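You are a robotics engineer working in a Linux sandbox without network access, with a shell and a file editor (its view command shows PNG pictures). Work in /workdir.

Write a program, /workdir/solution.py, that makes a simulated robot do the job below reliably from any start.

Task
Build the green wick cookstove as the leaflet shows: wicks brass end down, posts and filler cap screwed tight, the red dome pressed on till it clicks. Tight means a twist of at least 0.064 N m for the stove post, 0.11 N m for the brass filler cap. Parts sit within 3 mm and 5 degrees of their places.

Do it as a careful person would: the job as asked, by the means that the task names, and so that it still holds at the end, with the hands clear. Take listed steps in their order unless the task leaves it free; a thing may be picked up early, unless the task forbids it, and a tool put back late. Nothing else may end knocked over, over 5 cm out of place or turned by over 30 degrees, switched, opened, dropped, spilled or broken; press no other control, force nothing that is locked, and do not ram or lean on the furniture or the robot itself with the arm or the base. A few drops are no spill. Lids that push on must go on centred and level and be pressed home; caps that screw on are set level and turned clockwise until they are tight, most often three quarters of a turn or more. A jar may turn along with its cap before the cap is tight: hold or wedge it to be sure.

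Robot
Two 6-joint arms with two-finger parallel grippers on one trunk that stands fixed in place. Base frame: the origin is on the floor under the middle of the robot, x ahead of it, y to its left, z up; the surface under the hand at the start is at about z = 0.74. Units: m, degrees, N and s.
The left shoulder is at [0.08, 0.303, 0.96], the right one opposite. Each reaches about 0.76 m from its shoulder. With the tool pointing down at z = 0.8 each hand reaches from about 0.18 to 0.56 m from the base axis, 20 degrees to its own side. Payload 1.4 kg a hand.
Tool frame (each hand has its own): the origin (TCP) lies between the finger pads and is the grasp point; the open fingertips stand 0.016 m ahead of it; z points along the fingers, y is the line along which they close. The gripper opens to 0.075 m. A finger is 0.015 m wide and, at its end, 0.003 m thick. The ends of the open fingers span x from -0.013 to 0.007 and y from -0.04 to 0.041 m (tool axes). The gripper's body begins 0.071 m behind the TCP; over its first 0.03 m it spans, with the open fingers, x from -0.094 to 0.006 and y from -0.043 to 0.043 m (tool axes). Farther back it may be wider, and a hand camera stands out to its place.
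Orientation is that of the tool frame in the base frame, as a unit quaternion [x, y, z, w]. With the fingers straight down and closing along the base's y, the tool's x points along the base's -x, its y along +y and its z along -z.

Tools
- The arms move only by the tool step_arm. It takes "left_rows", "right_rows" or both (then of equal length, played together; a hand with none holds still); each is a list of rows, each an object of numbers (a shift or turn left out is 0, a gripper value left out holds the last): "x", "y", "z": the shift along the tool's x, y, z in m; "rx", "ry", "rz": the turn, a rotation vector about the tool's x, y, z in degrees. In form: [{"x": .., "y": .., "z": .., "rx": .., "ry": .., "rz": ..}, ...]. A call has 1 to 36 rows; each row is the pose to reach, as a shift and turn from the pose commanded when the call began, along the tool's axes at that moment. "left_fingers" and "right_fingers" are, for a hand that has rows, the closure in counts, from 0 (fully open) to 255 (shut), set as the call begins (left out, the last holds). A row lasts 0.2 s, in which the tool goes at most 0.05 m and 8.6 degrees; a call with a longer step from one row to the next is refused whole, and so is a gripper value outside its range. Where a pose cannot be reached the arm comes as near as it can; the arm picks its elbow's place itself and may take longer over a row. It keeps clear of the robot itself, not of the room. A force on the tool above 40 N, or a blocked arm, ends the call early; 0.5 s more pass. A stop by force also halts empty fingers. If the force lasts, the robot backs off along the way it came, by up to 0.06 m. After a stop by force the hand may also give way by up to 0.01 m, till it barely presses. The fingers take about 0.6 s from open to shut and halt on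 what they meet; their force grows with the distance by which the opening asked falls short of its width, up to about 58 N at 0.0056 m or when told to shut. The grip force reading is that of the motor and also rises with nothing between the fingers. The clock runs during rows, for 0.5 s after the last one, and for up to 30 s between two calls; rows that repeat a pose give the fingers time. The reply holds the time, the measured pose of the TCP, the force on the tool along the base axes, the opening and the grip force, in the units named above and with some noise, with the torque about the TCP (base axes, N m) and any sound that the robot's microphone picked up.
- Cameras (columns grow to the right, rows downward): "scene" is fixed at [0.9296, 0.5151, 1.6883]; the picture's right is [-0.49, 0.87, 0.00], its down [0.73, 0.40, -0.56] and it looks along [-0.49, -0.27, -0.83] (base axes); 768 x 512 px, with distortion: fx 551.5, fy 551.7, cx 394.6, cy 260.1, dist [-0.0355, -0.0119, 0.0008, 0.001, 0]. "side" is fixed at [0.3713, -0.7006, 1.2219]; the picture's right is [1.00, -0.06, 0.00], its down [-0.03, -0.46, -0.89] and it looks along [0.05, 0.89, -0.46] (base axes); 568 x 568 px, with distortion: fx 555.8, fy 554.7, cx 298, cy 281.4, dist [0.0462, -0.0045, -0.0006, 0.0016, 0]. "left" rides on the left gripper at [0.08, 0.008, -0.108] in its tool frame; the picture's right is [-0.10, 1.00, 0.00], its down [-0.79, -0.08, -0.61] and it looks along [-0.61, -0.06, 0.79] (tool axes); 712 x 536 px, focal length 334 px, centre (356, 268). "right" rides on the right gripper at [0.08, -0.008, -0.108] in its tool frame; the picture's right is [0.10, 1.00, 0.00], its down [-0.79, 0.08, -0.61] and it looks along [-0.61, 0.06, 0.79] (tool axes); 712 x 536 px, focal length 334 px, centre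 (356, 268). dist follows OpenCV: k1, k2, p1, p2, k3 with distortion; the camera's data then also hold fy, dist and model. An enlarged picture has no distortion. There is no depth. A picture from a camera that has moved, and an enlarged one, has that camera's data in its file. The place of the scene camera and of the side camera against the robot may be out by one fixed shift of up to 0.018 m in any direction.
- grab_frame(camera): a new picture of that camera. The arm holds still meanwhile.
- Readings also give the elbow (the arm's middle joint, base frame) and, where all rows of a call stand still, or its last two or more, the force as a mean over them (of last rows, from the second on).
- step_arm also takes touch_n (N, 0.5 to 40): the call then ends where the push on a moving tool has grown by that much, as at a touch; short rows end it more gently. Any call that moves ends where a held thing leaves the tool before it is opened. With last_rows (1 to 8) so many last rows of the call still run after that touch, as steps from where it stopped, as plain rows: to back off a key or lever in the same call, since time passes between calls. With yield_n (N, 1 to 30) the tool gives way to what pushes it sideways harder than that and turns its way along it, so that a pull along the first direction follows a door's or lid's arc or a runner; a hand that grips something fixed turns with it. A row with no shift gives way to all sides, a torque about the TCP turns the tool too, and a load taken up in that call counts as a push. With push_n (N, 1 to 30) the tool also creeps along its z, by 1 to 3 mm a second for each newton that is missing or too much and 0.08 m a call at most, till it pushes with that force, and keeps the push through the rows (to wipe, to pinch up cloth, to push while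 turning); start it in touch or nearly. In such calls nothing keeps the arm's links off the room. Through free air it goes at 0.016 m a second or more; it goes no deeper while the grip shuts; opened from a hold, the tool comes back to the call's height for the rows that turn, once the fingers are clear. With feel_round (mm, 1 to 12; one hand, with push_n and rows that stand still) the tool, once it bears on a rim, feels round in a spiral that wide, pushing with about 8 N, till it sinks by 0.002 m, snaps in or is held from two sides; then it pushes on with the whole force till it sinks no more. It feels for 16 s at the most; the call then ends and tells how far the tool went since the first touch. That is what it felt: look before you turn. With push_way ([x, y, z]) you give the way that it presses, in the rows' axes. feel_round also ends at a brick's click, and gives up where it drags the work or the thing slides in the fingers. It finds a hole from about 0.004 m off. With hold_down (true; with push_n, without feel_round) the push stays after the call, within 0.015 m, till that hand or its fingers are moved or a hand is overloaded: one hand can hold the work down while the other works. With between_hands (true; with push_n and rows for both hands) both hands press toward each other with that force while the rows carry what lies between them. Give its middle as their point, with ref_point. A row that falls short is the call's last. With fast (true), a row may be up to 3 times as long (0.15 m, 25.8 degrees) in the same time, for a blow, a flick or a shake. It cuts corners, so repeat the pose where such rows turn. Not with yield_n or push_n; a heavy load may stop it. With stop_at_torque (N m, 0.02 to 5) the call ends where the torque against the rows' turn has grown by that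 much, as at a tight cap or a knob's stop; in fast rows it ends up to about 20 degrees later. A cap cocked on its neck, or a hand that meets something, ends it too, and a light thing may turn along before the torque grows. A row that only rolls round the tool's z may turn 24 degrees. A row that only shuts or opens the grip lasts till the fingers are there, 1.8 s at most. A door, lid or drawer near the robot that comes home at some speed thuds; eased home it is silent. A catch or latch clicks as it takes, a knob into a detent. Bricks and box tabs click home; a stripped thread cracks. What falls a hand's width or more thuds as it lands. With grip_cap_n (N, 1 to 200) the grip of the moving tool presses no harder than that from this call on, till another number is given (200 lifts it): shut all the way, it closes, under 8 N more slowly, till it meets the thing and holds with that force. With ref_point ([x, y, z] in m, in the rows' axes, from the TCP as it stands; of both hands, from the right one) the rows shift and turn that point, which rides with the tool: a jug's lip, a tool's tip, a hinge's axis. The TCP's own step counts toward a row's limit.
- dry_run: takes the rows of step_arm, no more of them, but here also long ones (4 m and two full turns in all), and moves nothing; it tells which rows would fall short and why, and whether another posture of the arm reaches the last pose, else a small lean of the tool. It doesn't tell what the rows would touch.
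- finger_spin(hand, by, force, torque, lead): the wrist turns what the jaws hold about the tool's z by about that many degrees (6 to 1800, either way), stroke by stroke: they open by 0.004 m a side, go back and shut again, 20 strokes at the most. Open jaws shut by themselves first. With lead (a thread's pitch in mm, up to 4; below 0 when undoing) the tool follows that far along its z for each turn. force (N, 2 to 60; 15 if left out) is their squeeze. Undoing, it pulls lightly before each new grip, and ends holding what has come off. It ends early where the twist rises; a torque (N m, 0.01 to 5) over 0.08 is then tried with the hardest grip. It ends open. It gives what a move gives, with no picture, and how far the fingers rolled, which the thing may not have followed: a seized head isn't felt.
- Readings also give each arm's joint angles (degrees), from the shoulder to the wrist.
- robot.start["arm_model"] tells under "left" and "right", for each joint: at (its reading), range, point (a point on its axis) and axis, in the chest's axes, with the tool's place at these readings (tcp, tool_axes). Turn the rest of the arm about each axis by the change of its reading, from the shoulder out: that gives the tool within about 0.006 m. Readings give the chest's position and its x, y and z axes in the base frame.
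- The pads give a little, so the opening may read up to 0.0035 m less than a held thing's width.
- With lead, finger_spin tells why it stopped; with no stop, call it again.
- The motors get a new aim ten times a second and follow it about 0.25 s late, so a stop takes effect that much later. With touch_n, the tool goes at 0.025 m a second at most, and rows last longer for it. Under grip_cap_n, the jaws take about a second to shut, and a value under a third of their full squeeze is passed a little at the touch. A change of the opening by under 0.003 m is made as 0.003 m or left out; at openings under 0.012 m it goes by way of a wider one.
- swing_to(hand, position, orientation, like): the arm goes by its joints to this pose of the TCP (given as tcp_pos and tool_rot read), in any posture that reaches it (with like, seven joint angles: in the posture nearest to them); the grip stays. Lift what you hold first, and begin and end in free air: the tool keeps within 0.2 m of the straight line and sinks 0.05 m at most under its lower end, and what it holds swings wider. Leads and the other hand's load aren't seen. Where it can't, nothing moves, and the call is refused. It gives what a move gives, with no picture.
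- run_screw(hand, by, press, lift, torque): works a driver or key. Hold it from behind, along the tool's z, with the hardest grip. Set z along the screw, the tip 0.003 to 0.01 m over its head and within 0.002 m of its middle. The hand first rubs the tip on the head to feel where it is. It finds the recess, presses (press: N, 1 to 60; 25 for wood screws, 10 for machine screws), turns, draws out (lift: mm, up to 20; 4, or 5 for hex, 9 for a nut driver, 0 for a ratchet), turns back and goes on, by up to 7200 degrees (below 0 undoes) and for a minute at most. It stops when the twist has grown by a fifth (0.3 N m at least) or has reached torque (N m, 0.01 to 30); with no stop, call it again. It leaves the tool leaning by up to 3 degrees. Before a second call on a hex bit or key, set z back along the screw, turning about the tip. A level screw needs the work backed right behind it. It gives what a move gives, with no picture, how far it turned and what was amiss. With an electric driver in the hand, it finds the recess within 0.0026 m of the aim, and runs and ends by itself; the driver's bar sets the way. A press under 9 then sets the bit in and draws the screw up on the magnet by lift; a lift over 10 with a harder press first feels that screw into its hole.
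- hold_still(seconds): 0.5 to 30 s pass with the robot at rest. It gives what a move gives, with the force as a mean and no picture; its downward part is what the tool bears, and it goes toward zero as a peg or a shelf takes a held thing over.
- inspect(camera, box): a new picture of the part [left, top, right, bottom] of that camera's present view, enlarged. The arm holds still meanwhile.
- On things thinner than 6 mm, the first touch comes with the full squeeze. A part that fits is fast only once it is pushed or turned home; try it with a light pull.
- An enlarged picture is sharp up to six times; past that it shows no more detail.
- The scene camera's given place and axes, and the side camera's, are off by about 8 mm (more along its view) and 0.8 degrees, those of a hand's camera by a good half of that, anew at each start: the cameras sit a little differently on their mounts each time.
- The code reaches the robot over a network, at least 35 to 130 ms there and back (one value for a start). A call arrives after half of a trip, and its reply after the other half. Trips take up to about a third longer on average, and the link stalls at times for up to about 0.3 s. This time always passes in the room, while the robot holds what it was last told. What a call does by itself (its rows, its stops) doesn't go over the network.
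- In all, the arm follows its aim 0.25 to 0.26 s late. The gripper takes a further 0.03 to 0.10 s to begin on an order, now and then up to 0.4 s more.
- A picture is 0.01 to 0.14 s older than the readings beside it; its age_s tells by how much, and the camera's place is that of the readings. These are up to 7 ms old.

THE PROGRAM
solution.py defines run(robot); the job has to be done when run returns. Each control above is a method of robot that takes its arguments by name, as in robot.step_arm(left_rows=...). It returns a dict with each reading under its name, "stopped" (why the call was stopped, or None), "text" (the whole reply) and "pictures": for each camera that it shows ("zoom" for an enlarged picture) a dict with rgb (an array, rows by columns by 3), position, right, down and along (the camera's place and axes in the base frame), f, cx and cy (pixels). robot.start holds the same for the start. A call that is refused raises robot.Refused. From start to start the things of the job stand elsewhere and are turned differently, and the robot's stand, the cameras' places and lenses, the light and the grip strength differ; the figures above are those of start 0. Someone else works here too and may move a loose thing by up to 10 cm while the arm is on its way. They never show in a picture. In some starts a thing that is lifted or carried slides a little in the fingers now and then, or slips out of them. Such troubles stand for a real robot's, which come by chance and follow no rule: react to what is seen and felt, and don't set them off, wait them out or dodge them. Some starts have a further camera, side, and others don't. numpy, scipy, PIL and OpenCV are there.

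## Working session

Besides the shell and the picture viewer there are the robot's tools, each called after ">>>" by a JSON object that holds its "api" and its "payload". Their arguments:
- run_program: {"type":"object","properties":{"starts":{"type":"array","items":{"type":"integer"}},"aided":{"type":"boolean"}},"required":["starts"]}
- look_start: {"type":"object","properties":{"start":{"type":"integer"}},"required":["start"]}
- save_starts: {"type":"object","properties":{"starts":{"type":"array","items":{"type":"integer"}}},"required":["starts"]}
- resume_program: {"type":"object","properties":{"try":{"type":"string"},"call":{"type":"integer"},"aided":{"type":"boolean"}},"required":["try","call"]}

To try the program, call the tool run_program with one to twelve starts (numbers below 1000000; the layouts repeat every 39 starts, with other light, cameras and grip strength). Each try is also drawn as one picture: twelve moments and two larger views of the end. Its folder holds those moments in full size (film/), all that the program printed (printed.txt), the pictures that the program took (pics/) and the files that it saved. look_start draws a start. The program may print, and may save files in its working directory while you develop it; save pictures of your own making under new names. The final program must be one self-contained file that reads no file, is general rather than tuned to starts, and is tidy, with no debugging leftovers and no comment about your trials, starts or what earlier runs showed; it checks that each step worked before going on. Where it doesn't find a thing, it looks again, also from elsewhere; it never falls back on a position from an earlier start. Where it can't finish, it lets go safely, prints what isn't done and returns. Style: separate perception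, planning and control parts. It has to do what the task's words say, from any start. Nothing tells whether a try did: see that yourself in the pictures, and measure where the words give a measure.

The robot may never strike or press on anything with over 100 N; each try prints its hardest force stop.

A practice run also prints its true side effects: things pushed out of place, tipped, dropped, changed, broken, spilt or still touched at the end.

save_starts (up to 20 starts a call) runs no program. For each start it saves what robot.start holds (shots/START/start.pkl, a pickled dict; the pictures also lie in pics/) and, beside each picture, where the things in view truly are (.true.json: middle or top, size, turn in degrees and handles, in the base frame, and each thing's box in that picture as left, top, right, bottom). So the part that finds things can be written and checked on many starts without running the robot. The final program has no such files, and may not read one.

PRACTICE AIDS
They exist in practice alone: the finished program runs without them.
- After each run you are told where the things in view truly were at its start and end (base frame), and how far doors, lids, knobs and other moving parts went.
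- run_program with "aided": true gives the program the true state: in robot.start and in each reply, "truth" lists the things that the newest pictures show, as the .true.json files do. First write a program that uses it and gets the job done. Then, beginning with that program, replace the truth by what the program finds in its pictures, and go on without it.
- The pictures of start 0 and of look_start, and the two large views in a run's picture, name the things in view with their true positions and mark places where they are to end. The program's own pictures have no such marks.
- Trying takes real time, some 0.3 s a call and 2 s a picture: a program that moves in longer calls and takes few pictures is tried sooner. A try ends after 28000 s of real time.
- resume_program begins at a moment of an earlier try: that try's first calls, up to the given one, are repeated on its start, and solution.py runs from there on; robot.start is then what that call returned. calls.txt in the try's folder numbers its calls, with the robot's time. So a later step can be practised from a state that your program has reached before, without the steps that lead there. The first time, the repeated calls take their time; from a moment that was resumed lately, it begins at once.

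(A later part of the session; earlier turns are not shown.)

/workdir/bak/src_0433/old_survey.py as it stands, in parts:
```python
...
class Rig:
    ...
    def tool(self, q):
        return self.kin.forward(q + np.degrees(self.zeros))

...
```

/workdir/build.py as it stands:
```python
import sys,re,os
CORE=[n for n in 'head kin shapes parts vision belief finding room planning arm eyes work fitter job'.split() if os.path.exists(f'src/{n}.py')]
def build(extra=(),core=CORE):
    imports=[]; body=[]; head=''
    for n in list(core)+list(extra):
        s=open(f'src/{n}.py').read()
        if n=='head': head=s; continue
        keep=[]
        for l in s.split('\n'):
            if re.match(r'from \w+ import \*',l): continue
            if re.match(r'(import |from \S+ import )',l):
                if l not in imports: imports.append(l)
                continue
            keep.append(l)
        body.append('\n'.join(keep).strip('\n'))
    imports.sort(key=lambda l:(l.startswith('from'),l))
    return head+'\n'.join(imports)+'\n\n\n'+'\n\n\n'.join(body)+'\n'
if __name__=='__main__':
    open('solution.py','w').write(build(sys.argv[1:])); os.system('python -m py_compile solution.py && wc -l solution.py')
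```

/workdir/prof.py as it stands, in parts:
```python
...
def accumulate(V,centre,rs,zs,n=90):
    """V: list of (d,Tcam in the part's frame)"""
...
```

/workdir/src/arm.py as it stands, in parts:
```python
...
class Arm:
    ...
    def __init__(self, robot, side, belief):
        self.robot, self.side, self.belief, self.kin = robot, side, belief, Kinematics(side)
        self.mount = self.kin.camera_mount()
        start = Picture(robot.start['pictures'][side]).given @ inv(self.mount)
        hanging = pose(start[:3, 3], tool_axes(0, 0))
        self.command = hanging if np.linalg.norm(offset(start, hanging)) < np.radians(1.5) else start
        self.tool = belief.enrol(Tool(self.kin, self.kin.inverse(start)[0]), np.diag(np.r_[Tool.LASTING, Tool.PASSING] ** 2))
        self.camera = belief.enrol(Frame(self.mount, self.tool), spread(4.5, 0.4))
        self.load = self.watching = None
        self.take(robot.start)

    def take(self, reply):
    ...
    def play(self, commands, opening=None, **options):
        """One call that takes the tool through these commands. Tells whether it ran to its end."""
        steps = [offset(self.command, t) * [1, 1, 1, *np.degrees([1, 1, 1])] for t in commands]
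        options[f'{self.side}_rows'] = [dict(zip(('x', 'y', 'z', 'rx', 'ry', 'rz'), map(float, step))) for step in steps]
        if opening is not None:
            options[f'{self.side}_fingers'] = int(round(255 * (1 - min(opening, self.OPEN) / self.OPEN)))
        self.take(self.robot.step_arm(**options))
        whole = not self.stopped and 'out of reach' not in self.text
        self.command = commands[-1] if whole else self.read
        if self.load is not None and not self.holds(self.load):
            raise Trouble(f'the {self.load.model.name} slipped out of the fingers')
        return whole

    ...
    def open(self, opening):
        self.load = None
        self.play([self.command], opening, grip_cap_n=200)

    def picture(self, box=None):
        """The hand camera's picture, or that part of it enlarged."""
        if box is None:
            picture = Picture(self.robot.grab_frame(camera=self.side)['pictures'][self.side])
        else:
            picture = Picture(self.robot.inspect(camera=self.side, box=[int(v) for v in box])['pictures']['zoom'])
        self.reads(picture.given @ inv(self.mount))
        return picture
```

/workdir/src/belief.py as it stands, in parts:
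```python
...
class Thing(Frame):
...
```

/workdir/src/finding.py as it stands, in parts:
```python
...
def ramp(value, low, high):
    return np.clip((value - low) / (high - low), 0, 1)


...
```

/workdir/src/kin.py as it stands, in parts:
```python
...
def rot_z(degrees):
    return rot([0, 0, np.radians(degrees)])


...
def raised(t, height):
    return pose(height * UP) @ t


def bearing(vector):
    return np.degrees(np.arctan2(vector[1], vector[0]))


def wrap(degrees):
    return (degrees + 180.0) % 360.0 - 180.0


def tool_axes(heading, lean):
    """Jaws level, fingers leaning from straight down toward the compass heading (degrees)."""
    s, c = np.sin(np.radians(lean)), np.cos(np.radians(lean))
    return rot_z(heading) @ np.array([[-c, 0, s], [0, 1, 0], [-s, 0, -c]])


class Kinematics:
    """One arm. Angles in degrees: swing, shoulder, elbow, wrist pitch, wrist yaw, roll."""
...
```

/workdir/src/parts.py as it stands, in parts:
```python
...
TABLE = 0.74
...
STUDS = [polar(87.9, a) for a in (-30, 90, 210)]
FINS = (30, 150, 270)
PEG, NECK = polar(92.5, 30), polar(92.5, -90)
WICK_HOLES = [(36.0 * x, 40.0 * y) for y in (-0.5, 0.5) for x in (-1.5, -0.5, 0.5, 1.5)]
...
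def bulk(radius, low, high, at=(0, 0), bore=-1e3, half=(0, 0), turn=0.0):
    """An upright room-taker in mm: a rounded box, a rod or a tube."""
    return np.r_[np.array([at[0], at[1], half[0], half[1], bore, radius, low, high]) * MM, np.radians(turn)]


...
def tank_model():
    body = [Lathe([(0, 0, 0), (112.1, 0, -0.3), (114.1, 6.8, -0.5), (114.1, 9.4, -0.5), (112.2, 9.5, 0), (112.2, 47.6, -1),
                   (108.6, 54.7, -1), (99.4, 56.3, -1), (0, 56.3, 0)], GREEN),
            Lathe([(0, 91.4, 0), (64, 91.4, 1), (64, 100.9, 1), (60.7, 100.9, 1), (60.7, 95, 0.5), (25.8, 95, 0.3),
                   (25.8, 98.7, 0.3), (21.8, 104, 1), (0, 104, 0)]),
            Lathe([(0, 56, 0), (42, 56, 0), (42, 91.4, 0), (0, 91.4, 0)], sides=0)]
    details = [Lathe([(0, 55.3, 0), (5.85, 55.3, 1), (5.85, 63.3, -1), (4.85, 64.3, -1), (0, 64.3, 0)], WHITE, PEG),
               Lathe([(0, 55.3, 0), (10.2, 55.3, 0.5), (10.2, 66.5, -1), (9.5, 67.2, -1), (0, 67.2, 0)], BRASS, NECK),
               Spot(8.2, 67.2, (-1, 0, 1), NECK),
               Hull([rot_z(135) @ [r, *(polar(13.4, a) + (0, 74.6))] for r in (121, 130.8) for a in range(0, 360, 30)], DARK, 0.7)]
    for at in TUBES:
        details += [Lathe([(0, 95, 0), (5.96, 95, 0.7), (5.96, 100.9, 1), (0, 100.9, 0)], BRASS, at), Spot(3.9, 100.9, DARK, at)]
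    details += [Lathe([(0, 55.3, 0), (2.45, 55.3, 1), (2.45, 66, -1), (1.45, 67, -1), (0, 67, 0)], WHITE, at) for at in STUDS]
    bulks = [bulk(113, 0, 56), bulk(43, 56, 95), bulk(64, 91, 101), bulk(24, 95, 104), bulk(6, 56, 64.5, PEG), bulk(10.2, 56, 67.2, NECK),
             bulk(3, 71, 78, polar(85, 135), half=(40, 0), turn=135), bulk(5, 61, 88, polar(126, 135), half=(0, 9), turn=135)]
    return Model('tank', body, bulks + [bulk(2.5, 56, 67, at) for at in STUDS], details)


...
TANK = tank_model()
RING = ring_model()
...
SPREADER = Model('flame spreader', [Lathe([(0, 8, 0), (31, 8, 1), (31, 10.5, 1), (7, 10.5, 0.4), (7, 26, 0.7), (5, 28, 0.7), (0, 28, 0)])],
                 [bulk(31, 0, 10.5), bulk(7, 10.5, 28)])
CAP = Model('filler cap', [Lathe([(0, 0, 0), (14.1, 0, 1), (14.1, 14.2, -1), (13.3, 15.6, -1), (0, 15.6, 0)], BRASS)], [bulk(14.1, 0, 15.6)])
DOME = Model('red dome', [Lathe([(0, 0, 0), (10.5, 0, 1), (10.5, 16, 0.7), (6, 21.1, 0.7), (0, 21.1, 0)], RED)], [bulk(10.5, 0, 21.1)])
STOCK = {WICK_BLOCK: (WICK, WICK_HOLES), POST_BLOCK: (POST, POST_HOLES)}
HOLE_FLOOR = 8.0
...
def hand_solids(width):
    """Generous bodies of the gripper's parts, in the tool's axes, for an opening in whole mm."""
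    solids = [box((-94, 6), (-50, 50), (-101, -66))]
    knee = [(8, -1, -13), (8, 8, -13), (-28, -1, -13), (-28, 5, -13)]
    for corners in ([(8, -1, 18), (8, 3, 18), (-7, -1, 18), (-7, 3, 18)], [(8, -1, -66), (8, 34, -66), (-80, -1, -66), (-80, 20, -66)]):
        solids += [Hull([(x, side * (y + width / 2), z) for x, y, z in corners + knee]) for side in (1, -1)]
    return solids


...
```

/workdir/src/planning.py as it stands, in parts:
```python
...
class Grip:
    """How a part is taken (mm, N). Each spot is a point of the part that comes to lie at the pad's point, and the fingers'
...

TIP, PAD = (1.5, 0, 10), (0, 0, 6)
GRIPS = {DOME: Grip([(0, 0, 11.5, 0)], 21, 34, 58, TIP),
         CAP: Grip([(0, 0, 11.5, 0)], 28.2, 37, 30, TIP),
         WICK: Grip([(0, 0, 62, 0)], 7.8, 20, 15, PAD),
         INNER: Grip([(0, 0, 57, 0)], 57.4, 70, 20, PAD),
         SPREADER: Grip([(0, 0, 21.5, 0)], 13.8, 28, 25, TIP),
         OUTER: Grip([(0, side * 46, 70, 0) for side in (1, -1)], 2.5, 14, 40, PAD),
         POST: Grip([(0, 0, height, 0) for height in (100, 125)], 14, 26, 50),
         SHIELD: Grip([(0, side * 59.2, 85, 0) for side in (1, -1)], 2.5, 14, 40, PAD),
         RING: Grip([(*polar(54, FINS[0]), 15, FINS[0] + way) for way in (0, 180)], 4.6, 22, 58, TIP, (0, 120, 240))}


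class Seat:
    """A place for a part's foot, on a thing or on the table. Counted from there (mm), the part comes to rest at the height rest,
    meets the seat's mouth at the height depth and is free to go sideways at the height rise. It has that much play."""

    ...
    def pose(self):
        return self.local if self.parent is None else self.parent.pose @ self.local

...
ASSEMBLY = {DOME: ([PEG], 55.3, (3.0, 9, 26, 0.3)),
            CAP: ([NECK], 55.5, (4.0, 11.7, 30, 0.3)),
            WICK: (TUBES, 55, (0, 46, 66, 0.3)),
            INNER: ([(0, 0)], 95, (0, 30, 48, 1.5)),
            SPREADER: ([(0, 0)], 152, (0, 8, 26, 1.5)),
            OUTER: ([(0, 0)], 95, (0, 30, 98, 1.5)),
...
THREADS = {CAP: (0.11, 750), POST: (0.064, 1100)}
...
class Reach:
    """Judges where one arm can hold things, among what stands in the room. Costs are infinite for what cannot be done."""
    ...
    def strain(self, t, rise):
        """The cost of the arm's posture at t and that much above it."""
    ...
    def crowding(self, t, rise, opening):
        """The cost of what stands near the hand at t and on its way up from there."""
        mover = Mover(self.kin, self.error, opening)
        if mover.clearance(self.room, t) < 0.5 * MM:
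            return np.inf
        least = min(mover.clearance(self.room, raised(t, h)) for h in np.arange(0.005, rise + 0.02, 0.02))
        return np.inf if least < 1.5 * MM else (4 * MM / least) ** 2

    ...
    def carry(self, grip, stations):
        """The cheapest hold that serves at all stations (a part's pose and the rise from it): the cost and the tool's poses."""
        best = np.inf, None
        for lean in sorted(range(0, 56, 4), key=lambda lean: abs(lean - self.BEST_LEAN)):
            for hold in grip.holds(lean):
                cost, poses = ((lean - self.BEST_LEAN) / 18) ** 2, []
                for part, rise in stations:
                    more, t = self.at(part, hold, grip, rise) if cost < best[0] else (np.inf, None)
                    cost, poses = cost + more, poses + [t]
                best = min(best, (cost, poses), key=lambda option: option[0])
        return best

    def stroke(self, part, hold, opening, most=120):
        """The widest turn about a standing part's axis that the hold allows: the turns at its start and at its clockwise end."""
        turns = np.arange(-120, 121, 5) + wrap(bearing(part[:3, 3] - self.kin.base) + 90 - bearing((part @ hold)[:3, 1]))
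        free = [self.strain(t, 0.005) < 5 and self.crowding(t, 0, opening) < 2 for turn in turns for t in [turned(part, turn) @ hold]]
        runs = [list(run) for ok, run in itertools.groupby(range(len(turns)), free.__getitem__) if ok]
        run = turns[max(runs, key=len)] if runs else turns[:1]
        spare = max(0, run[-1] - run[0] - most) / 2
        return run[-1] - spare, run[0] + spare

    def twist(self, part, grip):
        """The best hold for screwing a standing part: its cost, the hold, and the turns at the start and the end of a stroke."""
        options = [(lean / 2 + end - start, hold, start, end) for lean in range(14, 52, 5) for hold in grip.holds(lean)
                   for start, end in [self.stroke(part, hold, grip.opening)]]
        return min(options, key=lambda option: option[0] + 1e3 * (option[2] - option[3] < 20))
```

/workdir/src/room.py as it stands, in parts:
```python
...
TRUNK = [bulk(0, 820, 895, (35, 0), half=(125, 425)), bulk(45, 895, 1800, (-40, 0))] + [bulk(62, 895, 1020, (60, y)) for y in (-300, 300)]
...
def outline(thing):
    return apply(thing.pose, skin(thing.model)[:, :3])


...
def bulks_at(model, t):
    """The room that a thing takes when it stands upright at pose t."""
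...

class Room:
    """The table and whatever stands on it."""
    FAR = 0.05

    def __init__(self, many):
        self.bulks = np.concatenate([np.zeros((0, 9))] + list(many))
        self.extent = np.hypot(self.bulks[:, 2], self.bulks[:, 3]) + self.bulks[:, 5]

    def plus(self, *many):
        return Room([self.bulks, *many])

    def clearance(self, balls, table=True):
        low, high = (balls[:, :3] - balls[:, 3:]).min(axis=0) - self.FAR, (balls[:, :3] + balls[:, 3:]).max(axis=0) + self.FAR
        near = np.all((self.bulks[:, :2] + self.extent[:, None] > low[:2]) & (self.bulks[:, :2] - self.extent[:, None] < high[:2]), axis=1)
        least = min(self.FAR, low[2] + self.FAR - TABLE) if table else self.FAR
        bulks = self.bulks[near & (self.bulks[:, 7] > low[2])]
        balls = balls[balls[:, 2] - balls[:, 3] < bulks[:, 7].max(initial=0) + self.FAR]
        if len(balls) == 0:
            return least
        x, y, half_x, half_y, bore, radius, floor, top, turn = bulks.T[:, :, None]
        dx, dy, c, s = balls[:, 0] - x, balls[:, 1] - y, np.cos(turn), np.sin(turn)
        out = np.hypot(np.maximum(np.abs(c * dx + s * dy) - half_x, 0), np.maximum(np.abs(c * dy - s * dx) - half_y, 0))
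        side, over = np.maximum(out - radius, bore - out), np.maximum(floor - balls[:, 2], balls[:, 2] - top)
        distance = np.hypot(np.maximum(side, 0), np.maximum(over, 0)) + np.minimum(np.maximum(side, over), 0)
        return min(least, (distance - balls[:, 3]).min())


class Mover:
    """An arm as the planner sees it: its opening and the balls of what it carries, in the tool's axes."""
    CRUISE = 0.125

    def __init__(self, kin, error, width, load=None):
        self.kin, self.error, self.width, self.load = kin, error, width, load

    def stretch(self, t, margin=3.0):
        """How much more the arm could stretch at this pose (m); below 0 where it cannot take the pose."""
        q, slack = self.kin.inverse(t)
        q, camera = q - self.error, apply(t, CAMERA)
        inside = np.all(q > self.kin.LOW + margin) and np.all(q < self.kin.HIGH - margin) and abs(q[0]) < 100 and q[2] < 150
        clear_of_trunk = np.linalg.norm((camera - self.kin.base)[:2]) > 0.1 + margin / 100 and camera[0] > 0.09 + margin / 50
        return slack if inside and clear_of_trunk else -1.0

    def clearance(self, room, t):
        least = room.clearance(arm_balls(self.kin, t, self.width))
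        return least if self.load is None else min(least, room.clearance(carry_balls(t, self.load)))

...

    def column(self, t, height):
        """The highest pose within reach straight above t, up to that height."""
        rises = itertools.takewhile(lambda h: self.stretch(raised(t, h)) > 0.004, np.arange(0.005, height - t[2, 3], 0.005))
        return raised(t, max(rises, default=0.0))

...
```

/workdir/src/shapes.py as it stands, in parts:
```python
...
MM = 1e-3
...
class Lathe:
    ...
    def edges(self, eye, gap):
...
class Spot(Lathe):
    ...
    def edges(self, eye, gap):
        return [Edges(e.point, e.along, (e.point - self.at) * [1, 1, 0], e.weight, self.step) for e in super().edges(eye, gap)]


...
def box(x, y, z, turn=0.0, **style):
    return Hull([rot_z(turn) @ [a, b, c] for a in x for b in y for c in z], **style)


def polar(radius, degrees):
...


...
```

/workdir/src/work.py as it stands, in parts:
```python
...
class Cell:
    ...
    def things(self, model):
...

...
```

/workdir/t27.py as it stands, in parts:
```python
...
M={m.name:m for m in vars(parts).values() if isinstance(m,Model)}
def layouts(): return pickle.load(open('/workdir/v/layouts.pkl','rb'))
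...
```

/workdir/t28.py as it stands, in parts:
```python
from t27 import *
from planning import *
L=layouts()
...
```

```bash
cd /workdir && grep -n "obs post" runs/024_start33/dev.txt | head -40; ls runs/024_start33 | head -30
```

```text
23:[31 25 124] obs post block f986 score 0.82 n132 [-9.12 -0.23  3.32 -0.01  0.69  0.39]
24:[31 25 124] obs post f986 score 0.72 n166 [-2.72  0.22  2.28  0.5   0.87 -0.01]
25:[33 25 127] obs post f729 score 0.72 n159 [ 0.58  0.17  4.52 -0.17  0.57 -0.03]
28:[43 25 146] obs post f486 score 0.73 n92 [ 1.61  2.62  6.83  1.48 -0.06  0.04]
32:[47 25 161] obs post f334 score 0.89 n65 [ 6.86  1.32 -3.57  0.4  -2.7   0.31]
33:[47 25 161] obs post f542 score 0.98 n44 [-2.9   2.56 -1.76  1.55  2.34  0.08]
38:[51 25 168] obs post f334 score 0.87 n64 [ 0.85  0.18 -1.81  0.01 -0.97  0.03]
39:[51 25 168] obs post f932 score 0.98 n67 [-2.84  1.62 -1.31  0.59  1.12  0.02]
45:[56 26 175] obs post f334 score 0.86 n61 [ 0.98  1.18 -0.01  0.03 -0.97 -0.1 ]
46:[56 26 175] obs post f962 score 0.97 n64 [-2.13 -1.06 -0.53 -0.38  0.96  0.11]
57:[66 26 193] obs post f334 score 0.83 n54 [-2.75 -1.11  0.51 -0.31  1.25 -0.06]
58:[66 26 193] obs post f1000 score 0.96 n59 [ 0.36  0.08 -0.3  -0.   -0.51  0.02]
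64:[72 26 208] obs post f334 score 0.81 n62 [-25.02  -8.83  12.97  -3.45   8.7    0.15]
65:[72 26 208] obs post f608 score 0.72 n52 [-4.34  3.37 -1.93  0.99  0.27  0.19]
69:[75 26 212] obs post f428 score 0.82 n72 [-1.89 -2.6   1.25 -0.53 -0.49  0.24]
70:[75 26 212] obs post f973 score 0.69 n65 [-2.53 -0.92 -0.16 -0.04  1.7   0.04]
74:[78 27 217] obs post f429 score 0.87 n67 [ 4.6   0.21 -1.73  0.53 -2.84  0.28]
75:[78 27 217] obs post f983 score 0.69 n60 [-2.8  -2.31  0.14 -0.69  1.97  0.09]
81:[83 27 227] obs post f334 score 0.85 n61 [ 7.13 -0.54 -5.94  1.03 -2.93  0.56]
82:[83 27 227] obs post f895 score 0.90 n63 [-1.64 -5.53  0.4  -1.35  2.65  0.16]
87:[88 27 237] obs post f334 score 0.91 n67 [ 6.64  3.51 -7.12  0.49 -1.45 -0.51]
88:[88 27 237] obs post f567 score 0.97 n45 [ 2.18  2.76  3.15  2.16 -0.44  0.12]
93:[92 27 243] obs post f418 score 0.91 n84 [ 0.42 -0.26 -0.49  0.11 -0.05 -0.15]
94:[92 27 243] obs post f947 score 0.96 n69 [ 1.15 -0.7   0.11 -0.21 -0.21  0.05]
101:[98 28 252] obs post f430 score 0.90 n82 [ 0.2  -1.51 -0.14  0.09  0.07  0.09]
102:[98 28 252] obs post f986 score 0.96 n63 [ 0.68 -0.26  0.07 -0.09 -0.28 -0.03]
110:[107 28 270] obs post f629 score 0.84 n164 [ 0.7   0.52 -1.33 -0.09  0.29 -0.12]
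111:[107 28 270] obs post f1034 score 0.89 n134 [ 0.61 -0.69 -0.82  0.28 -0.52  0.06]
115:[110 29 277] obs post f334 score 0.81 n53 [-1.08 -3.78  0.21 -0.01  0.05  0.64]
116:[112 29 280] obs post f732 score 0.89 n143 [-2.1   2.57  0.3  -0.04  0.01 -0.62]
121:[123 29 304] obs post f334 score 0.85 n101 [ 0.07  0.93 -2.37  0.1  -0.05 -0.19]
126:[130 29 325] obs post f334 score 0.87 n104 [-0.15  0.41 -0.88  0.03  0.02 -0.09]
131:[137 29 344] obs post f334 score 0.88 n102 [-0.69  0.08 -0.21 -0.    0.12 -0.07]
136:[143 29 366] obs post f334 score 0.88 n102 [-0.29  0.13  0.49  0.01  0.09  0.02]
141:[149 29 394] obs post f334 score 0.90 n96 [-0.28 -0.16 -0.68  0.01 -0.02 -0.01]
146:[154 30 421] obs post f419 score 0.87 n127 [ 0.58 -0.02 -1.52  0.1  -0.05 -0.01]
151:[160 30 448] obs post f334 score 0.88 n102 [-0.57  0.18  0.57 -0.03  0.11 -0.02]
156:[166 30 477] obs post f334 score 0.91 n96 [ 0.25 -0.06 -0.53  0.02 -0.03  0.01]
161:[174 30 506] obs post f334 score 0.90 n94 [-0.05 -0.22 -0.95  0.    0.01 -0.02]
166:[184 30 524] obs post f334 score 0.94 n78 [ 0.51 -1.49  0.83 -0.02 -0.14  0.08]
calls.txt
ck_198.pkl
ck_229.pkl
ck_259.pkl
ck_28.pkl
dev.txt
film
film.png
log.pkl
pics
printed.txt
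solution.py
```

```bash
cd /workdir && cat > ed.py <<'E'
def sub(f,a,b,n=1):
    f='/workdir/src/'+f+'.py'; s=open(f).read(); assert s.count(a)>=1,(f,a); open(f,'w').write(s.replace(a,b) if n==0 else s.replace(a,b,n))
def swap(f,start,end,new):
    """replaces from the line starting with `start` up to (not including) the one starting with `end`"""
    f='/workdir/src/'+f+'.py'; s=open(f).read(); i=s.index(start); j=len(s) if end is None else s.index(end,i+len(start)); open(f,'w').write(s[:i]+new+s[j:])
E
python - <<'E'
from ed import *
sub('parts',"""    solids = [box((-94, 6), (-50, 50), (-101, -66))]
""","""    solids = [box((-94, 6), (-50, 50), (-101, -66))]
    if width < 17:
        solids.append(box((-80, 8), (-width / 2 - 1, width / 2 + 1), (-66, -8)))
""")
# arm
sub('arm',"""        self.load = self.watching = None
""","""        self.load = self.watching = None
        self.rested = True
""")
sub('arm',"""        whole = not self.stopped and 'out of reach' not in self.text
""","""        whole = not self.stopped and 'out of reach' not in self.text
        self.rested = len(commands) > 3 and all(np.allclose(t, commands[-1]) for t in commands[-4:])
""")
sub('arm','''        """The hand camera's picture, or that part of it enlarged."""
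''','''        """The hand camera's picture, or that part of it enlarged. A stretched arm is first given time to come to rest."""
        if not self.rested and self.tool.q[2] < 50:
            self.play([self.command] * 4)
''')
sub('room','''    def column(self, t, height):
        """The highest pose within reach straight above t, up to that height."""
        rises = itertools.takewhile(lambda h: self.stretch(raised(t, h)) > 0.004, np.arange(0.005, height - t[2, 3], 0.005))''',
'''    def column(self, t, height):
        """The highest pose within reach straight above t, up to that height."""
        rises = itertools.takewhile(lambda h: self.stretch(raised(t, h), 1.0) > 0.003, np.arange(0.005, height - t[2, 3], 0.005))''')
sub('planning',"options = [(lean / 2 + end - start, hold, start, end) for lean in range(14, 52, 5)","options = [(1.8 * lean + end - start, hold, start, end) for lean in range(14, 56, 5)")
E
cat runs/007_start0/printed.txt | head -40; cat src/exp4.py | head -30; ls src/exp*.py | xargs grep -l NECK
```

```text
see 0.72 [-14.44  -5.23  -3.31  -1.54   1.03   3.83]
see 0.73 [ 6.64 -2.39  0.75  0.36 -1.18  0.39]
fingers 0.9348028790091899 [ 6.18  0.05 -3.23 -0.18 -0.   -0.37] [ 4.38  0.35 -2.45  0.12  0.05 -0.09]
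see 0.8 [ 0.35 -0.53  1.67 -0.19  0.27  0.1 ]
see 0.76 [ 0.1  -1.33 -0.97 -0.18  0.09 -0.25]
see 0.73 [ 0.75 -1.87  0.68 -0.11 -0.   -0.37]
fingers 0.9095024816186822 [ 6.15  0.   -3.19 -0.17 -0.09 -0.41] [ 5.85  0.12 -3.1  -0.24 -0.02 -0.19]
see 0.79 [ 1.45 -0.91  0.13 -0.13 -0.04 -0.2 ]
see 0.72 [ 0.82 -0.01  0.75  0.07 -0.22  0.2 ]
reach (array([-30.8 ,  39.82,  88.58,  42.84,  -4.83, -28.67]), np.float64(0.1061108876744109))
see 0.79 [ 0.66 -0.38 -0.45 -0.07 -0.09 -0.01]
down stop None w 39.6 F [-2.1 -1.1  4.1] T [-0.03 -0.19 -0.04] [-6.09 -0.93  3.26 -0.13  1.03  0.02] []
shut stop None w 20.4 F [-1.3 -0.6  3.4] T [-0.06  0.01  0.  ] [-1.06  0.48  2.51  0.1   0.15  0.01] []
turn 10 stop None w 20.8 F [-3.9  3.1  3. ] T [-0.03 -0.14 -0.22] [-4.14  6.71  2.81  1.66  0.8  -1.64] []
turn 20 stop None w 20.8 F [-4.4  2.9  5.8] T [-0.12 -0.4  -0.27] [-3.31  5.14  2.63  1.29  0.6  -2.23] []
turn 30 stop None w 20.8 F [-2.2  2.8  3.8] T [-0.02 -0.15 -0.4 ] [-2.21  4.39  2.73  1.07  0.3  -2.58] []
turn 45 stop None w 20.8 F [0.4 0.3 5.8] T [ 0.1   0.01 -0.4 ] [-2.47  4.03  2.83  0.88  0.14 -3.19] []
drag 0.02 stop None w 20.8 F [-1.3  5.2  3. ] T [-0.41  0.08  0.07] [-0.69  8.01  3.32  1.52  0.23 -0.37] []
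drag 0.04 stop None w 20.8 F [-0.5  5.9  4.3] T [-0.42  0.07  0.2 ] [ 0.36  9.87  3.12  1.94 -0.09  0.23] []
drag 0.06 stop None w 20.8 F [-1.1  6.4  5. ] T [-0.35  0.04  0.16] [ 0.54 10.43  3.31  2.19 -0.14  0.18] []
off stop None w 39.6 F [ 0.3  0.7 -0.5] T [-0.01 -0.01  0.  ]  []
step stop None w 39.6 F [ 1.  -0.1  1. ] T [ 0.03 -0.01 -0.02] [-10.01   9.87  -5.04   0.62   0.06  -0.22] []
  fix stop None w 39.6 F [ 0.1  0.8 -0.1] T [ 0.01 -0.03  0.01] [-7.61  7.57 -4.19  0.05 -0.64 -0.21] ['left hand out of reach, approached as far as the arm can: row 1 (row 1: joint 4 at its end (1 is at the shoulder); short by 0.014 m and 0.0 degrees)']
  fix stop None w 39.6 F [-1.   0.4  0.6] T [ 0.   -0.05 -0.01] [-6.71  6.27 -3.27 -0.26 -0.89 -0.33] ['left hand out of reach, approached as far as the arm can: row 1 (row 1: joint 4 at its end (1 is at the shoulder); short by 0.011 m and 0.0 degrees)']
  fix stop None w 39.6 F [-0.4  1.2 -0.1] T [ 0.05  0.01 -0.04] [-7.11  6.57 -3.37 -0.2  -0.81 -0.33] ['left hand out of reach, approached as far as the arm can: row 1 (row 1: joint 4 at its end (1 is at the shoulder); short by 0.009 m and 0.0 degrees)']
  fix stop None w 39.6 F [-0.1 -0.2  0.1] T [-0.01 -0.04 -0.02] [-6.71  5.77 -3.06 -0.35 -0.96 -0.33] ['left hand out of reach, approached as far as the arm can: row 1 (row 1: joint 4 at its end (1 is at the shoulder); short by 0.01 m and 0.0 degrees)']
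  fix stop None w 39.6 F [ 0.8  0.1 -0.5] T [-0.01 -0.01  0.03] [-6.56  6.01 -3.28 -0.39 -0.81 -0.05] ['left hand out of reach, approached as far as the arm can: row 1 (row 1: joint 4 at its end (1 is at the shoulder); short by 0.009 m and 0.0 degrees)']
step stop None w 39.6 F [ 1.2 -0.3 -0.9] T [0.03 0.01 0.  ] [-4.94  2.79 -3.41  0.35  0.57  0.2 ] []
  fix stop None w 39.6 F [ 0.2 -0.1 -0.9] T [ 0.01 -0.01  0.  ] [-5.13  3.59 -4.13  0.49  0.73  0.2 ] ['left hand out of reach, approached as far as the arm can: row 1 (row 1: joint 4 at its end (1 is at the shoulder); short by 0.006 m and 0.0 degrees)']
  fix stop None w 39.6 F [ 1.3 -0.8 -0.5] T [0.01 0.05 0.02] [-4.01  3.29 -3.3   0.2   0.47  0.08] ['left hand out of reach, approached as far as the arm can: row 1 (row 1: joint 4 at its end (1 is at the shoulder); short by 0.007 m and 0.0 degrees)']
  fix stop None w 39.6 F [ 0.6 -0.6 -0.6] T [ 0.03 -0.03 -0.02] [-3.61  2.49 -2.28  0.01  0.23 -0.02] ['left hand out of reach, approached as far as the arm can: row 1 (row 1: joint 4 at its end (1 is at the shoulder); short by 0.005 m and 0.0 degrees)']
  fix stop None w 39.6 F [-0.2 -0.1  0.9] T [-0.01  0.02  0.  ] [-0.82  0.29  1.08 -0.68 -0.63 -0.02] ['left hand out of reach, approached as far as the arm can: row 1 (row 1: joint 4 at its end (1 is at the shoulder); short by 0.004 m and 0.0 degrees)']
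  fix stop None w 39.6 F [-1.5  0.2 -0.3] T [ 0.04 -0.02 -0.02] [-0.83  0.59 -0.09 -0.55 -0.47 -0.02] []
step stop None w 39.6 F [ 0.9 -0.7  0.5] T [ 0.01  0.02 -0.04] [-11.73  10.09  -6.31   0.37   0.75  -0.41] []
  fix stop None w 39.6 F [ 1.3 -0.9  0.1] T [0.04 0.05 0.  ] [-11.53  10.18  -7.92   0.44   0.83  -0.41] ['left hand out of reach, approached as far as the arm can: row 1 (row 1: joint 4 at its end (1 is at the shoulder); short by 0.017 m and 0.0 degrees)']
  fix stop None w 39.6 F [ 1.3 -0.6  0.8] T [-0.03  0.01  0.03] [-11.05   8.28  -7.07   0.06   0.32  -0.11] ['left hand out of reach, approached as far as the arm can: row 1 (row 1: joint 4 at its end (1 is at the shoulder); short by 0.016 m and 0.0 degrees)']
  fix stop None w 39.6 F [ 1.2 -0.8 -0.7] T [ 0.03 -0.01 -0.04] [-10.75   8.48  -6.98   0.06   0.32  -0.11] ['left hand out of reach, approached as far as the arm can: row 1 (row 1: joint 4 at its end (1 is at the shoulder); short by 0.015 m and 0.0 degrees)']
  fix stop None w 39.6 F [ 1.6 -1.2 -0.6] T [0.03 0.02 0.01] [-9.75  7.28 -6.25 -0.27  0.08 -0.12] ['left hand out of reach, approached as far as the arm can: row 1 (row 1: joint 4 at its end (1 is at the shoulder); short by 0.014 m and 0.0 degrees)']
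  fix stop None w 39.6 F [-1.1  0.1  0.3] T [-0.02 -0.01 -0.01] [-7.96  6.49 -4.03 -0.52 -0.37 -0.01] ['left hand out of reach, approached as far as the arm can: row 1 (row 1: joint 4 at its end (1 is at the shoulder); short by 0.013 m and 0.0 degrees)']
def run(robot):
    robot = Recorder(robot)
    try:
        cell = Cell(robot)
        cell.survey()
        robot.note('layout', {m.name: t.pose for m, t in cell.named.items() if not isinstance(t, list)})
        for a in cell.arms: print(a.side, a.tool.lasting, offset(a.mount, a.camera.local) * U)
        for m, t in cell.named.items():
            if not isinstance(t, list): print(m.name, t.pose[:3, 3] * 1e3, round(bearing(t.pose[:3, 0])))
        R = cell.arms[1]
        for m, d in ((RING, .2), (DOME, .15), (CAP, .15), (POST_BLOCK, .25)):
            if m not in cell.named: continue
            th = cell.named[m]
            for lean, veer in ((15, -30), (45, 20)):
                if cell.face(R, apply(th.pose, m.middle), d, lean=lean, veer=veer):
                    v = cell.eyes.view(R, carry_balls(th.pose, skin(m))[:, :3]); cell.eyes.observe(v, th)
    except Exception:
        _tb.print_exc(file=__import__('sys').stdout)
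    finally:
        robot.save()
src/exp3a.py
src/exp7.py
src/exp8.py
```

```bash
cd /workdir && python - <<'E'
from ed import *
# room: distances
swap('room','    def clearance(self, balls, table=True):','class Mover:','''    def clearance(self, balls, table=True):
        low, high = (balls[:, :3] - balls[:, 3:]).min(axis=0) - self.FAR, (balls[:, :3] + balls[:, 3:]).max(axis=0) + self.FAR
        near = np.all((self.bulks[:, :2] + self.extent[:, None] > low[:2]) & (self.bulks[:, :2] - self.extent[:, None] < high[:2]), axis=1)
        least = min(self.FAR, low[2] + self.FAR - TABLE) if table else self.FAR
        bulks = self.bulks[near & (self.bulks[:, 7] > low[2])]
        return gaps(bulks, balls[balls[:, 2] - balls[:, 3] < bulks[:, 7].max(initial=0) + self.FAR]).min(initial=least)


''')
sub('room','class Room:','''def gaps(bulks, balls):
    """The distance from each ball to the nearest of the bulks."""
    x, y, half_x, half_y, bore, radius, floor, top, turn = bulks.T[:, :, None]
    dx, dy, c, s = balls[:, 0] - x, balls[:, 1] - y, np.cos(turn), np.sin(turn)
    out = np.hypot(np.maximum(np.abs(c * dx + s * dy) - half_x, 0), np.maximum(np.abs(c * dy - s * dx) - half_y, 0))
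    side, over = np.maximum(out - radius, bore - out), np.maximum(floor - balls[:, 2], balls[:, 2] - top)
    distance = np.hypot(np.maximum(side, 0), np.maximum(over, 0)) + np.minimum(np.maximum(side, over), 0)
    return distance.min(axis=0, initial=1.0) - balls[:, 3]


class Room:''')
sub('planning','OUTER: Grip([(0, side * 46, 70, 0) for side in (1, -1)], 2.5, 14, 40, PAD)','OUTER: Grip([(0, side * 46, 75, 0) for side in (1, -1)], 2.5, 14, 40, EDGE)')
sub('planning','SHIELD: Grip([(0, side * 59.2, 85, 0) for side in (1, -1)], 2.5, 14, 40, PAD)','SHIELD: Grip([(0, side * 59.2, 90, 0) for side in (1, -1)], 2.5, 14, 40, EDGE)')
sub('planning','TIP, PAD = (1.5, 0, 10), (0, 0, 6)','TIP, PAD, EDGE, CORNER = (1.5, 0, 10), (0, 0, 6), (5, 0, 6), (5, 0, 14)')
sub('planning','''(0, 120, 240))}
''','''(0, 120, 240))}
# The spots by which heavy or far things are towed over the table.
HITCHES = {TANK: [Grip([(*at, 60.8, heading) for heading in range(0, 360, 15)], thickness, thickness + 14, 58, CORNER)
                  for at, thickness in [(NECK, 20.4), (PEG, 11.7)] + [(stud, 4.9) for stud in STUDS]],
           RING: [Grip([(*polar(radius, fin), 15, fin + way)], 4.6, 22, 58, CORNER) for fin in FINS for radius, way in ((94, 180), (94, 0), (52, 0))]}
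''')
sub('planning','for lean in sorted(range(0, 56, 4), key','for lean in sorted(range(0, 80, 4), key')
E
cat > src/staging.py <<'E'
from planning import *

SHOULDERS = np.array([Kinematics(side).base[:2] for side in ('left', 'right')])


def lean_for(points, height, spare=0.015):
    """How far each of the two hands must lean to get over these points (x, y) at that height above the table, with stretch to spare."""
    kin, leans = Kinematics('left'), np.arange(0, 73, 4)
    out, up = np.array([-tool_axes(0, lean) @ [-kin.CRANK, 0, -kin.WRIST - kin.HAND] * [1, 0, -1] for lean in leans]).T[::2]
    span = kin.UPPER + np.hypot(kin.FORE, kin.FORE_SIDE) - spare
    reach = kin.SHOULDER + out + np.sqrt(span ** 2 - (TABLE + height + up - kin.base[2]) ** 2)
    distance = np.linalg.norm(np.reshape(points, (-1, 2)) - SHOULDERS[:, None], axis=2)
    return np.interp(distance, reach, leans) + 300 * np.maximum(distance - reach[-1], 0)


def awkwardness(lean):
    return (np.maximum(lean - Reach.BEST_LEAN, 0) / 18) ** 2


def grip_height(model):
    return GRIPS[model].spots[0][2] * MM


def floor_balls(points, radius):
    return np.c_[points, np.full(len(points), TABLE + MM), np.full(len(points), radius)]


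def spoke(at, turns):
    """The point at (mm) of a thing, counted from its middle, when the thing has these turns."""
    return polar(np.hypot(*at) * MM, bearing(at) + turns).T


class Tow:
    """A pull on a standing thing: the grip, the thing's poses on the way and the small parts that it would run over."""

    def __init__(self, grip, poses, swept):
        self.grip, self.poses, self.swept = grip, poses, swept
        self.side = self.hold = None


class Layout:
    """Plans how to bring things to where the arms reach them well, on the stretch of table on which they were found."""
    SMALL = (DOME, CAP, SPREADER)
    DRAG_RADIUS = 0.075
    WAYS, LENGTHS = np.arange(0, 360, 10), np.arange(0, 0.301, 0.01)

    def __init__(self, things):
        self.things = things
        points = np.concatenate([outline(thing)[:, :2] for thing in things])
        self.edges = ConvexHull(np.r_[points, np.c_[np.full(len(points), points[:, 0].min()), points[:, 1]]]).equations
        self.grid = np.array(list(itertools.product(*(np.arange(low, high, 0.02) for low, high in zip(points.min(axis=0), points.max(axis=0))))))

    def inset(self, points):
        """How far the points lie inside the known table."""
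        return -(points @ self.edges[:, :2].T + self.edges[:, 2]).max(axis=1)

    def bulks(self, apart):
        return np.concatenate([TRUNK] + [bulks_at(o.model, o.pose) for o in self.things if not any(map(o.rides_on, apart))])

    def tank_effort(self, middles, turns):
        """How awkward the whole job is with the tank at these places."""
        total = 3 * (np.maximum(0.11 - self.inset(middles), 0) / 0.05) ** 2 + (np.maximum(0.42 - middles[:, 0], 0) / 0.02) ** 2
        total += (np.maximum(0.02 - self.inset(middles + spoke(PEG, turns)), 0) / 0.01) ** 2
        for model, (places, height, (_, _, rise, _)) in ASSEMBLY.items():
            part = next(o for o in self.things if o.model is model)
            taking = awkwardness(lean_for(part.pose[:2, 3], grip_height(model) + 0.05)) * (model not in self.SMALL)
            for at in places:
                points, level = middles + spoke(at, turns), height * MM + grip_height(model)
                behind = 0
                if model in (DOME, CAP):
                    rays = points - SHOULDERS[:, None]
                    behind = 40 * ramp(np.sum(rays * (points - middles), axis=2) / np.linalg.norm(rays, axis=2), 0.035, 0.09)
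                putting = awkwardness(lean_for(points, level + rise * MM) + behind * (model is DOME) / 4)
                cost = np.minimum(np.maximum(taking, putting), putting + 2).min(axis=0)
                if model in THREADS:
                    cost += awkwardness(lean_for(points, level, 0.04) + behind).min(axis=0)
                total += cost / np.sqrt(len(places))
        return total

    def ring_effort(self, middles, turns):
        return 3 * awkwardness(lean_for(middles, grip_height(RING), 0.05)).min(axis=0) + (np.maximum(0.1 - self.inset(middles), 0) / 0.02) ** 2

    def trails(self, thing, at):
        """The middles and turns that a thing takes as its point at is pulled each way over each length. It follows like a trailer."""
        radius, turn = np.hypot(*at) * MM, bearing(thing.pose[:3, 0])
        skew = wrap(bearing(at) + turn - self.WAYS)[:, None]
        fading = np.exp(-self.LENGTHS * radius / (radius ** 2 + self.DRAG_RADIUS ** 2))
        turns = (turn - skew + 2 * np.degrees(np.arctan(np.tan(np.radians(skew) / 2) * fading))).ravel()
        pulled = (polar(1, self.WAYS).T[:, None] * self.LENGTHS[:, None]).reshape(-1, 2)
        return thing.pose[:2, 3] + spoke(at, turn) + pulled - spoke(at, turns), turns, np.repeat(np.abs(skew) < 125, len(self.LENGTHS))

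    def offers(self, thing, grip, effort):
        """The tows by one grip that leave the thing better placed, each with its cost."""
        middles, turns, steady = self.trails(thing, grip.spots[0][:2])
        shape = len(self.WAYS), len(self.LENGTHS)
        balls = floor_balls(middles, thing.model.bulks[0, 5])
        ever = lambda flags: np.logical_or.accumulate(flags.reshape(shape), axis=1).ravel()
        small = [o for o in self.things if o.model in self.SMALL and o.parent is None]
        bulks = self.bulks([thing] + small)
        gap = gaps(bulks, balls)
        if thing.model is TANK:
            gap = np.minimum(gap, gaps(bulks, floor_balls(middles + spoke(KNOB, turns), 0.014) + [0, 0, 0.07, 0]))
        allowed = steady & ~ever(gap < np.minimum(0.012, gap[0] - 0.002 + 0.15 * np.tile(self.LENGTHS, shape[0]))) & (self.inset(middles) > 0.06)
        swept = {o: ever(gaps(bulks_at(o.model, o.pose), balls) < 0.02) for o in small}
        cost = effort(middles, turns)
        cost += 0.3 * sum(swept.values()) + 0.002 * np.abs(turns - turns[0]) - cost[0]
        for k in np.flatnonzero(allowed & (cost < -0.6)):
            steps = np.r_[k - k % shape[1]:k:3, k]
            yield cost[k], lambda k=k, steps=steps: Tow(grip, [pose([*middles[i], TABLE], rot_z(turns[i])) for i in steps], [o for o in small if swept[o][k]])

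    def tow(self, thing, reaches):
        """The tow that helps most, with the arm's side and its hold, or None. Reaches tells each side's reach without some things."""
        effort = self.tank_effort if thing.model is TANK else self.ring_effort
        small = [o for o in self.things if o.model in self.SMALL]
        options = []
        for grip in HITCHES[thing.model]:
            holds = sorted(((cost, side, hold) for side, reach in reaches(small).items() for cost, hold in reach.grasps(thing.pose, grip)), key=lambda option: option[0])
            options += [(cost + 0.2 * holds[0][0], make, holds) for cost, make in self.offers(thing, grip, effort) if holds]
        for _, make, holds in sorted(options, key=lambda option: option[0])[:400]:
            tow = make()
            around = reaches([thing] + tow.swept)
            rated = ((cost + around[side].strain(tow.poses[-1] @ hold, 0.03), side, hold) for cost, side, hold in holds)
            for cost, side, hold in sorted(rated, key=lambda option: option[0])[:6]:
                if cost < holds[0][0] + 3 and all(around[side].strain(t @ hold, 0) + around[side].crowding(t @ hold, 0.03, tow.grip.opening) < np.inf for t in tow.poses):
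                    tow.side, tow.hold = side, hold
                    return tow
        return None

    def spots(self, part, goal, rise, trail=()):
        """Free places on the table for a part, off the tank's trail, best first for bringing it there and later on to the goal."""
        model, grid = part.model, self.grid
        level = grip_height(model)
        gap = gaps(np.concatenate([self.bulks([part])] + [bulks_at(TANK, t) for t in trail]), floor_balls(grid, model.radius))
        here, there = (awkwardness(lean_for(points, level + 0.04)) for points in (part.pose[:2, 3], grid))
        last = awkwardness(lean_for(goal[:2, 3], goal[2, 3] - TABLE + level + rise))
        cost = np.maximum(here, there).min(axis=0) + np.maximum(there, last).min(axis=0) + (0.025 / np.maximum(gap, MM)) ** 2
        cost += np.linalg.norm(grid - part.pose[:2, 3], axis=1) + 30 * np.maximum(0.36 - grid[:, 0], 0)
        free = np.flatnonzero((gap > 0.02) & (self.inset(grid) > model.radius + 0.005))
        return [Seat(None, pose([*grid[k], TABLE])) for k in free[np.argsort(cost[free])]]
E
python - <<'E'
from ed import *
sub('parts','PEG, NECK = polar(92.5, 30), polar(92.5, -90)','PEG, NECK, KNOB = polar(92.5, 30), polar(92.5, -90), polar(126, 135)')
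sub('parts','bulk(5, 61, 88, polar(126, 135),','bulk(5, 61, 88, KNOB,')
sub('planning','''    def stroke(self, part''','''    def grasps(self, part, grip):
        """The holds that can be had on a thing as it stands, each with its cost."""
        options = [(((lean - self.BEST_LEAN) / 18) ** 2 + self.strain(part @ hold, 0.03), hold) for lean in range(11, 72, 4) for hold in grip.holds(lean)]
        return [(cost, hold) for strain, hold in options if strain < np.inf
                for cost in [strain + self.crowding(part @ hold, 0.03, grip.opening) / 4] if cost < np.inf]

    def stroke(self, part''')
sub('arm','from planning import *','from staging import *')
s=open('build.py').read().replace('planning arm','planning staging arm'); open('build.py','w').write(s)
E
cat > t37.py <<'E'
from t27 import *
from staging import *
import time
L=layouts()
def things_of(l):
    T=[]
    for n,t in l.items():
        o=Thing(M[n],t.copy()); T.append(o)
        part,holes=STOCK.get(M[n],(None,()))
        T+=[Thing(part,pose(np.r_[at,HOLE_FLOOR]*MM),o) for at in holes]
    return T
if __name__=='__main__':
  for i,l in L.items():
    miss=[m.name for m in (DOME,CAP,SPREADER) if m.name not in l]
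    if miss: print(i,miss)
  print(lean_for([[.5,.3],[.6,.3],[.7,.3],[.8,.3]],0.1))
E
python t37.py
```

```text
8 ['red dome']
29 ['red dome']
[[  0.          18.33013551  41.63541141  73.14991468]
 [ 74.36281754  93.31514753 114.33046108 136.95404341]]
```

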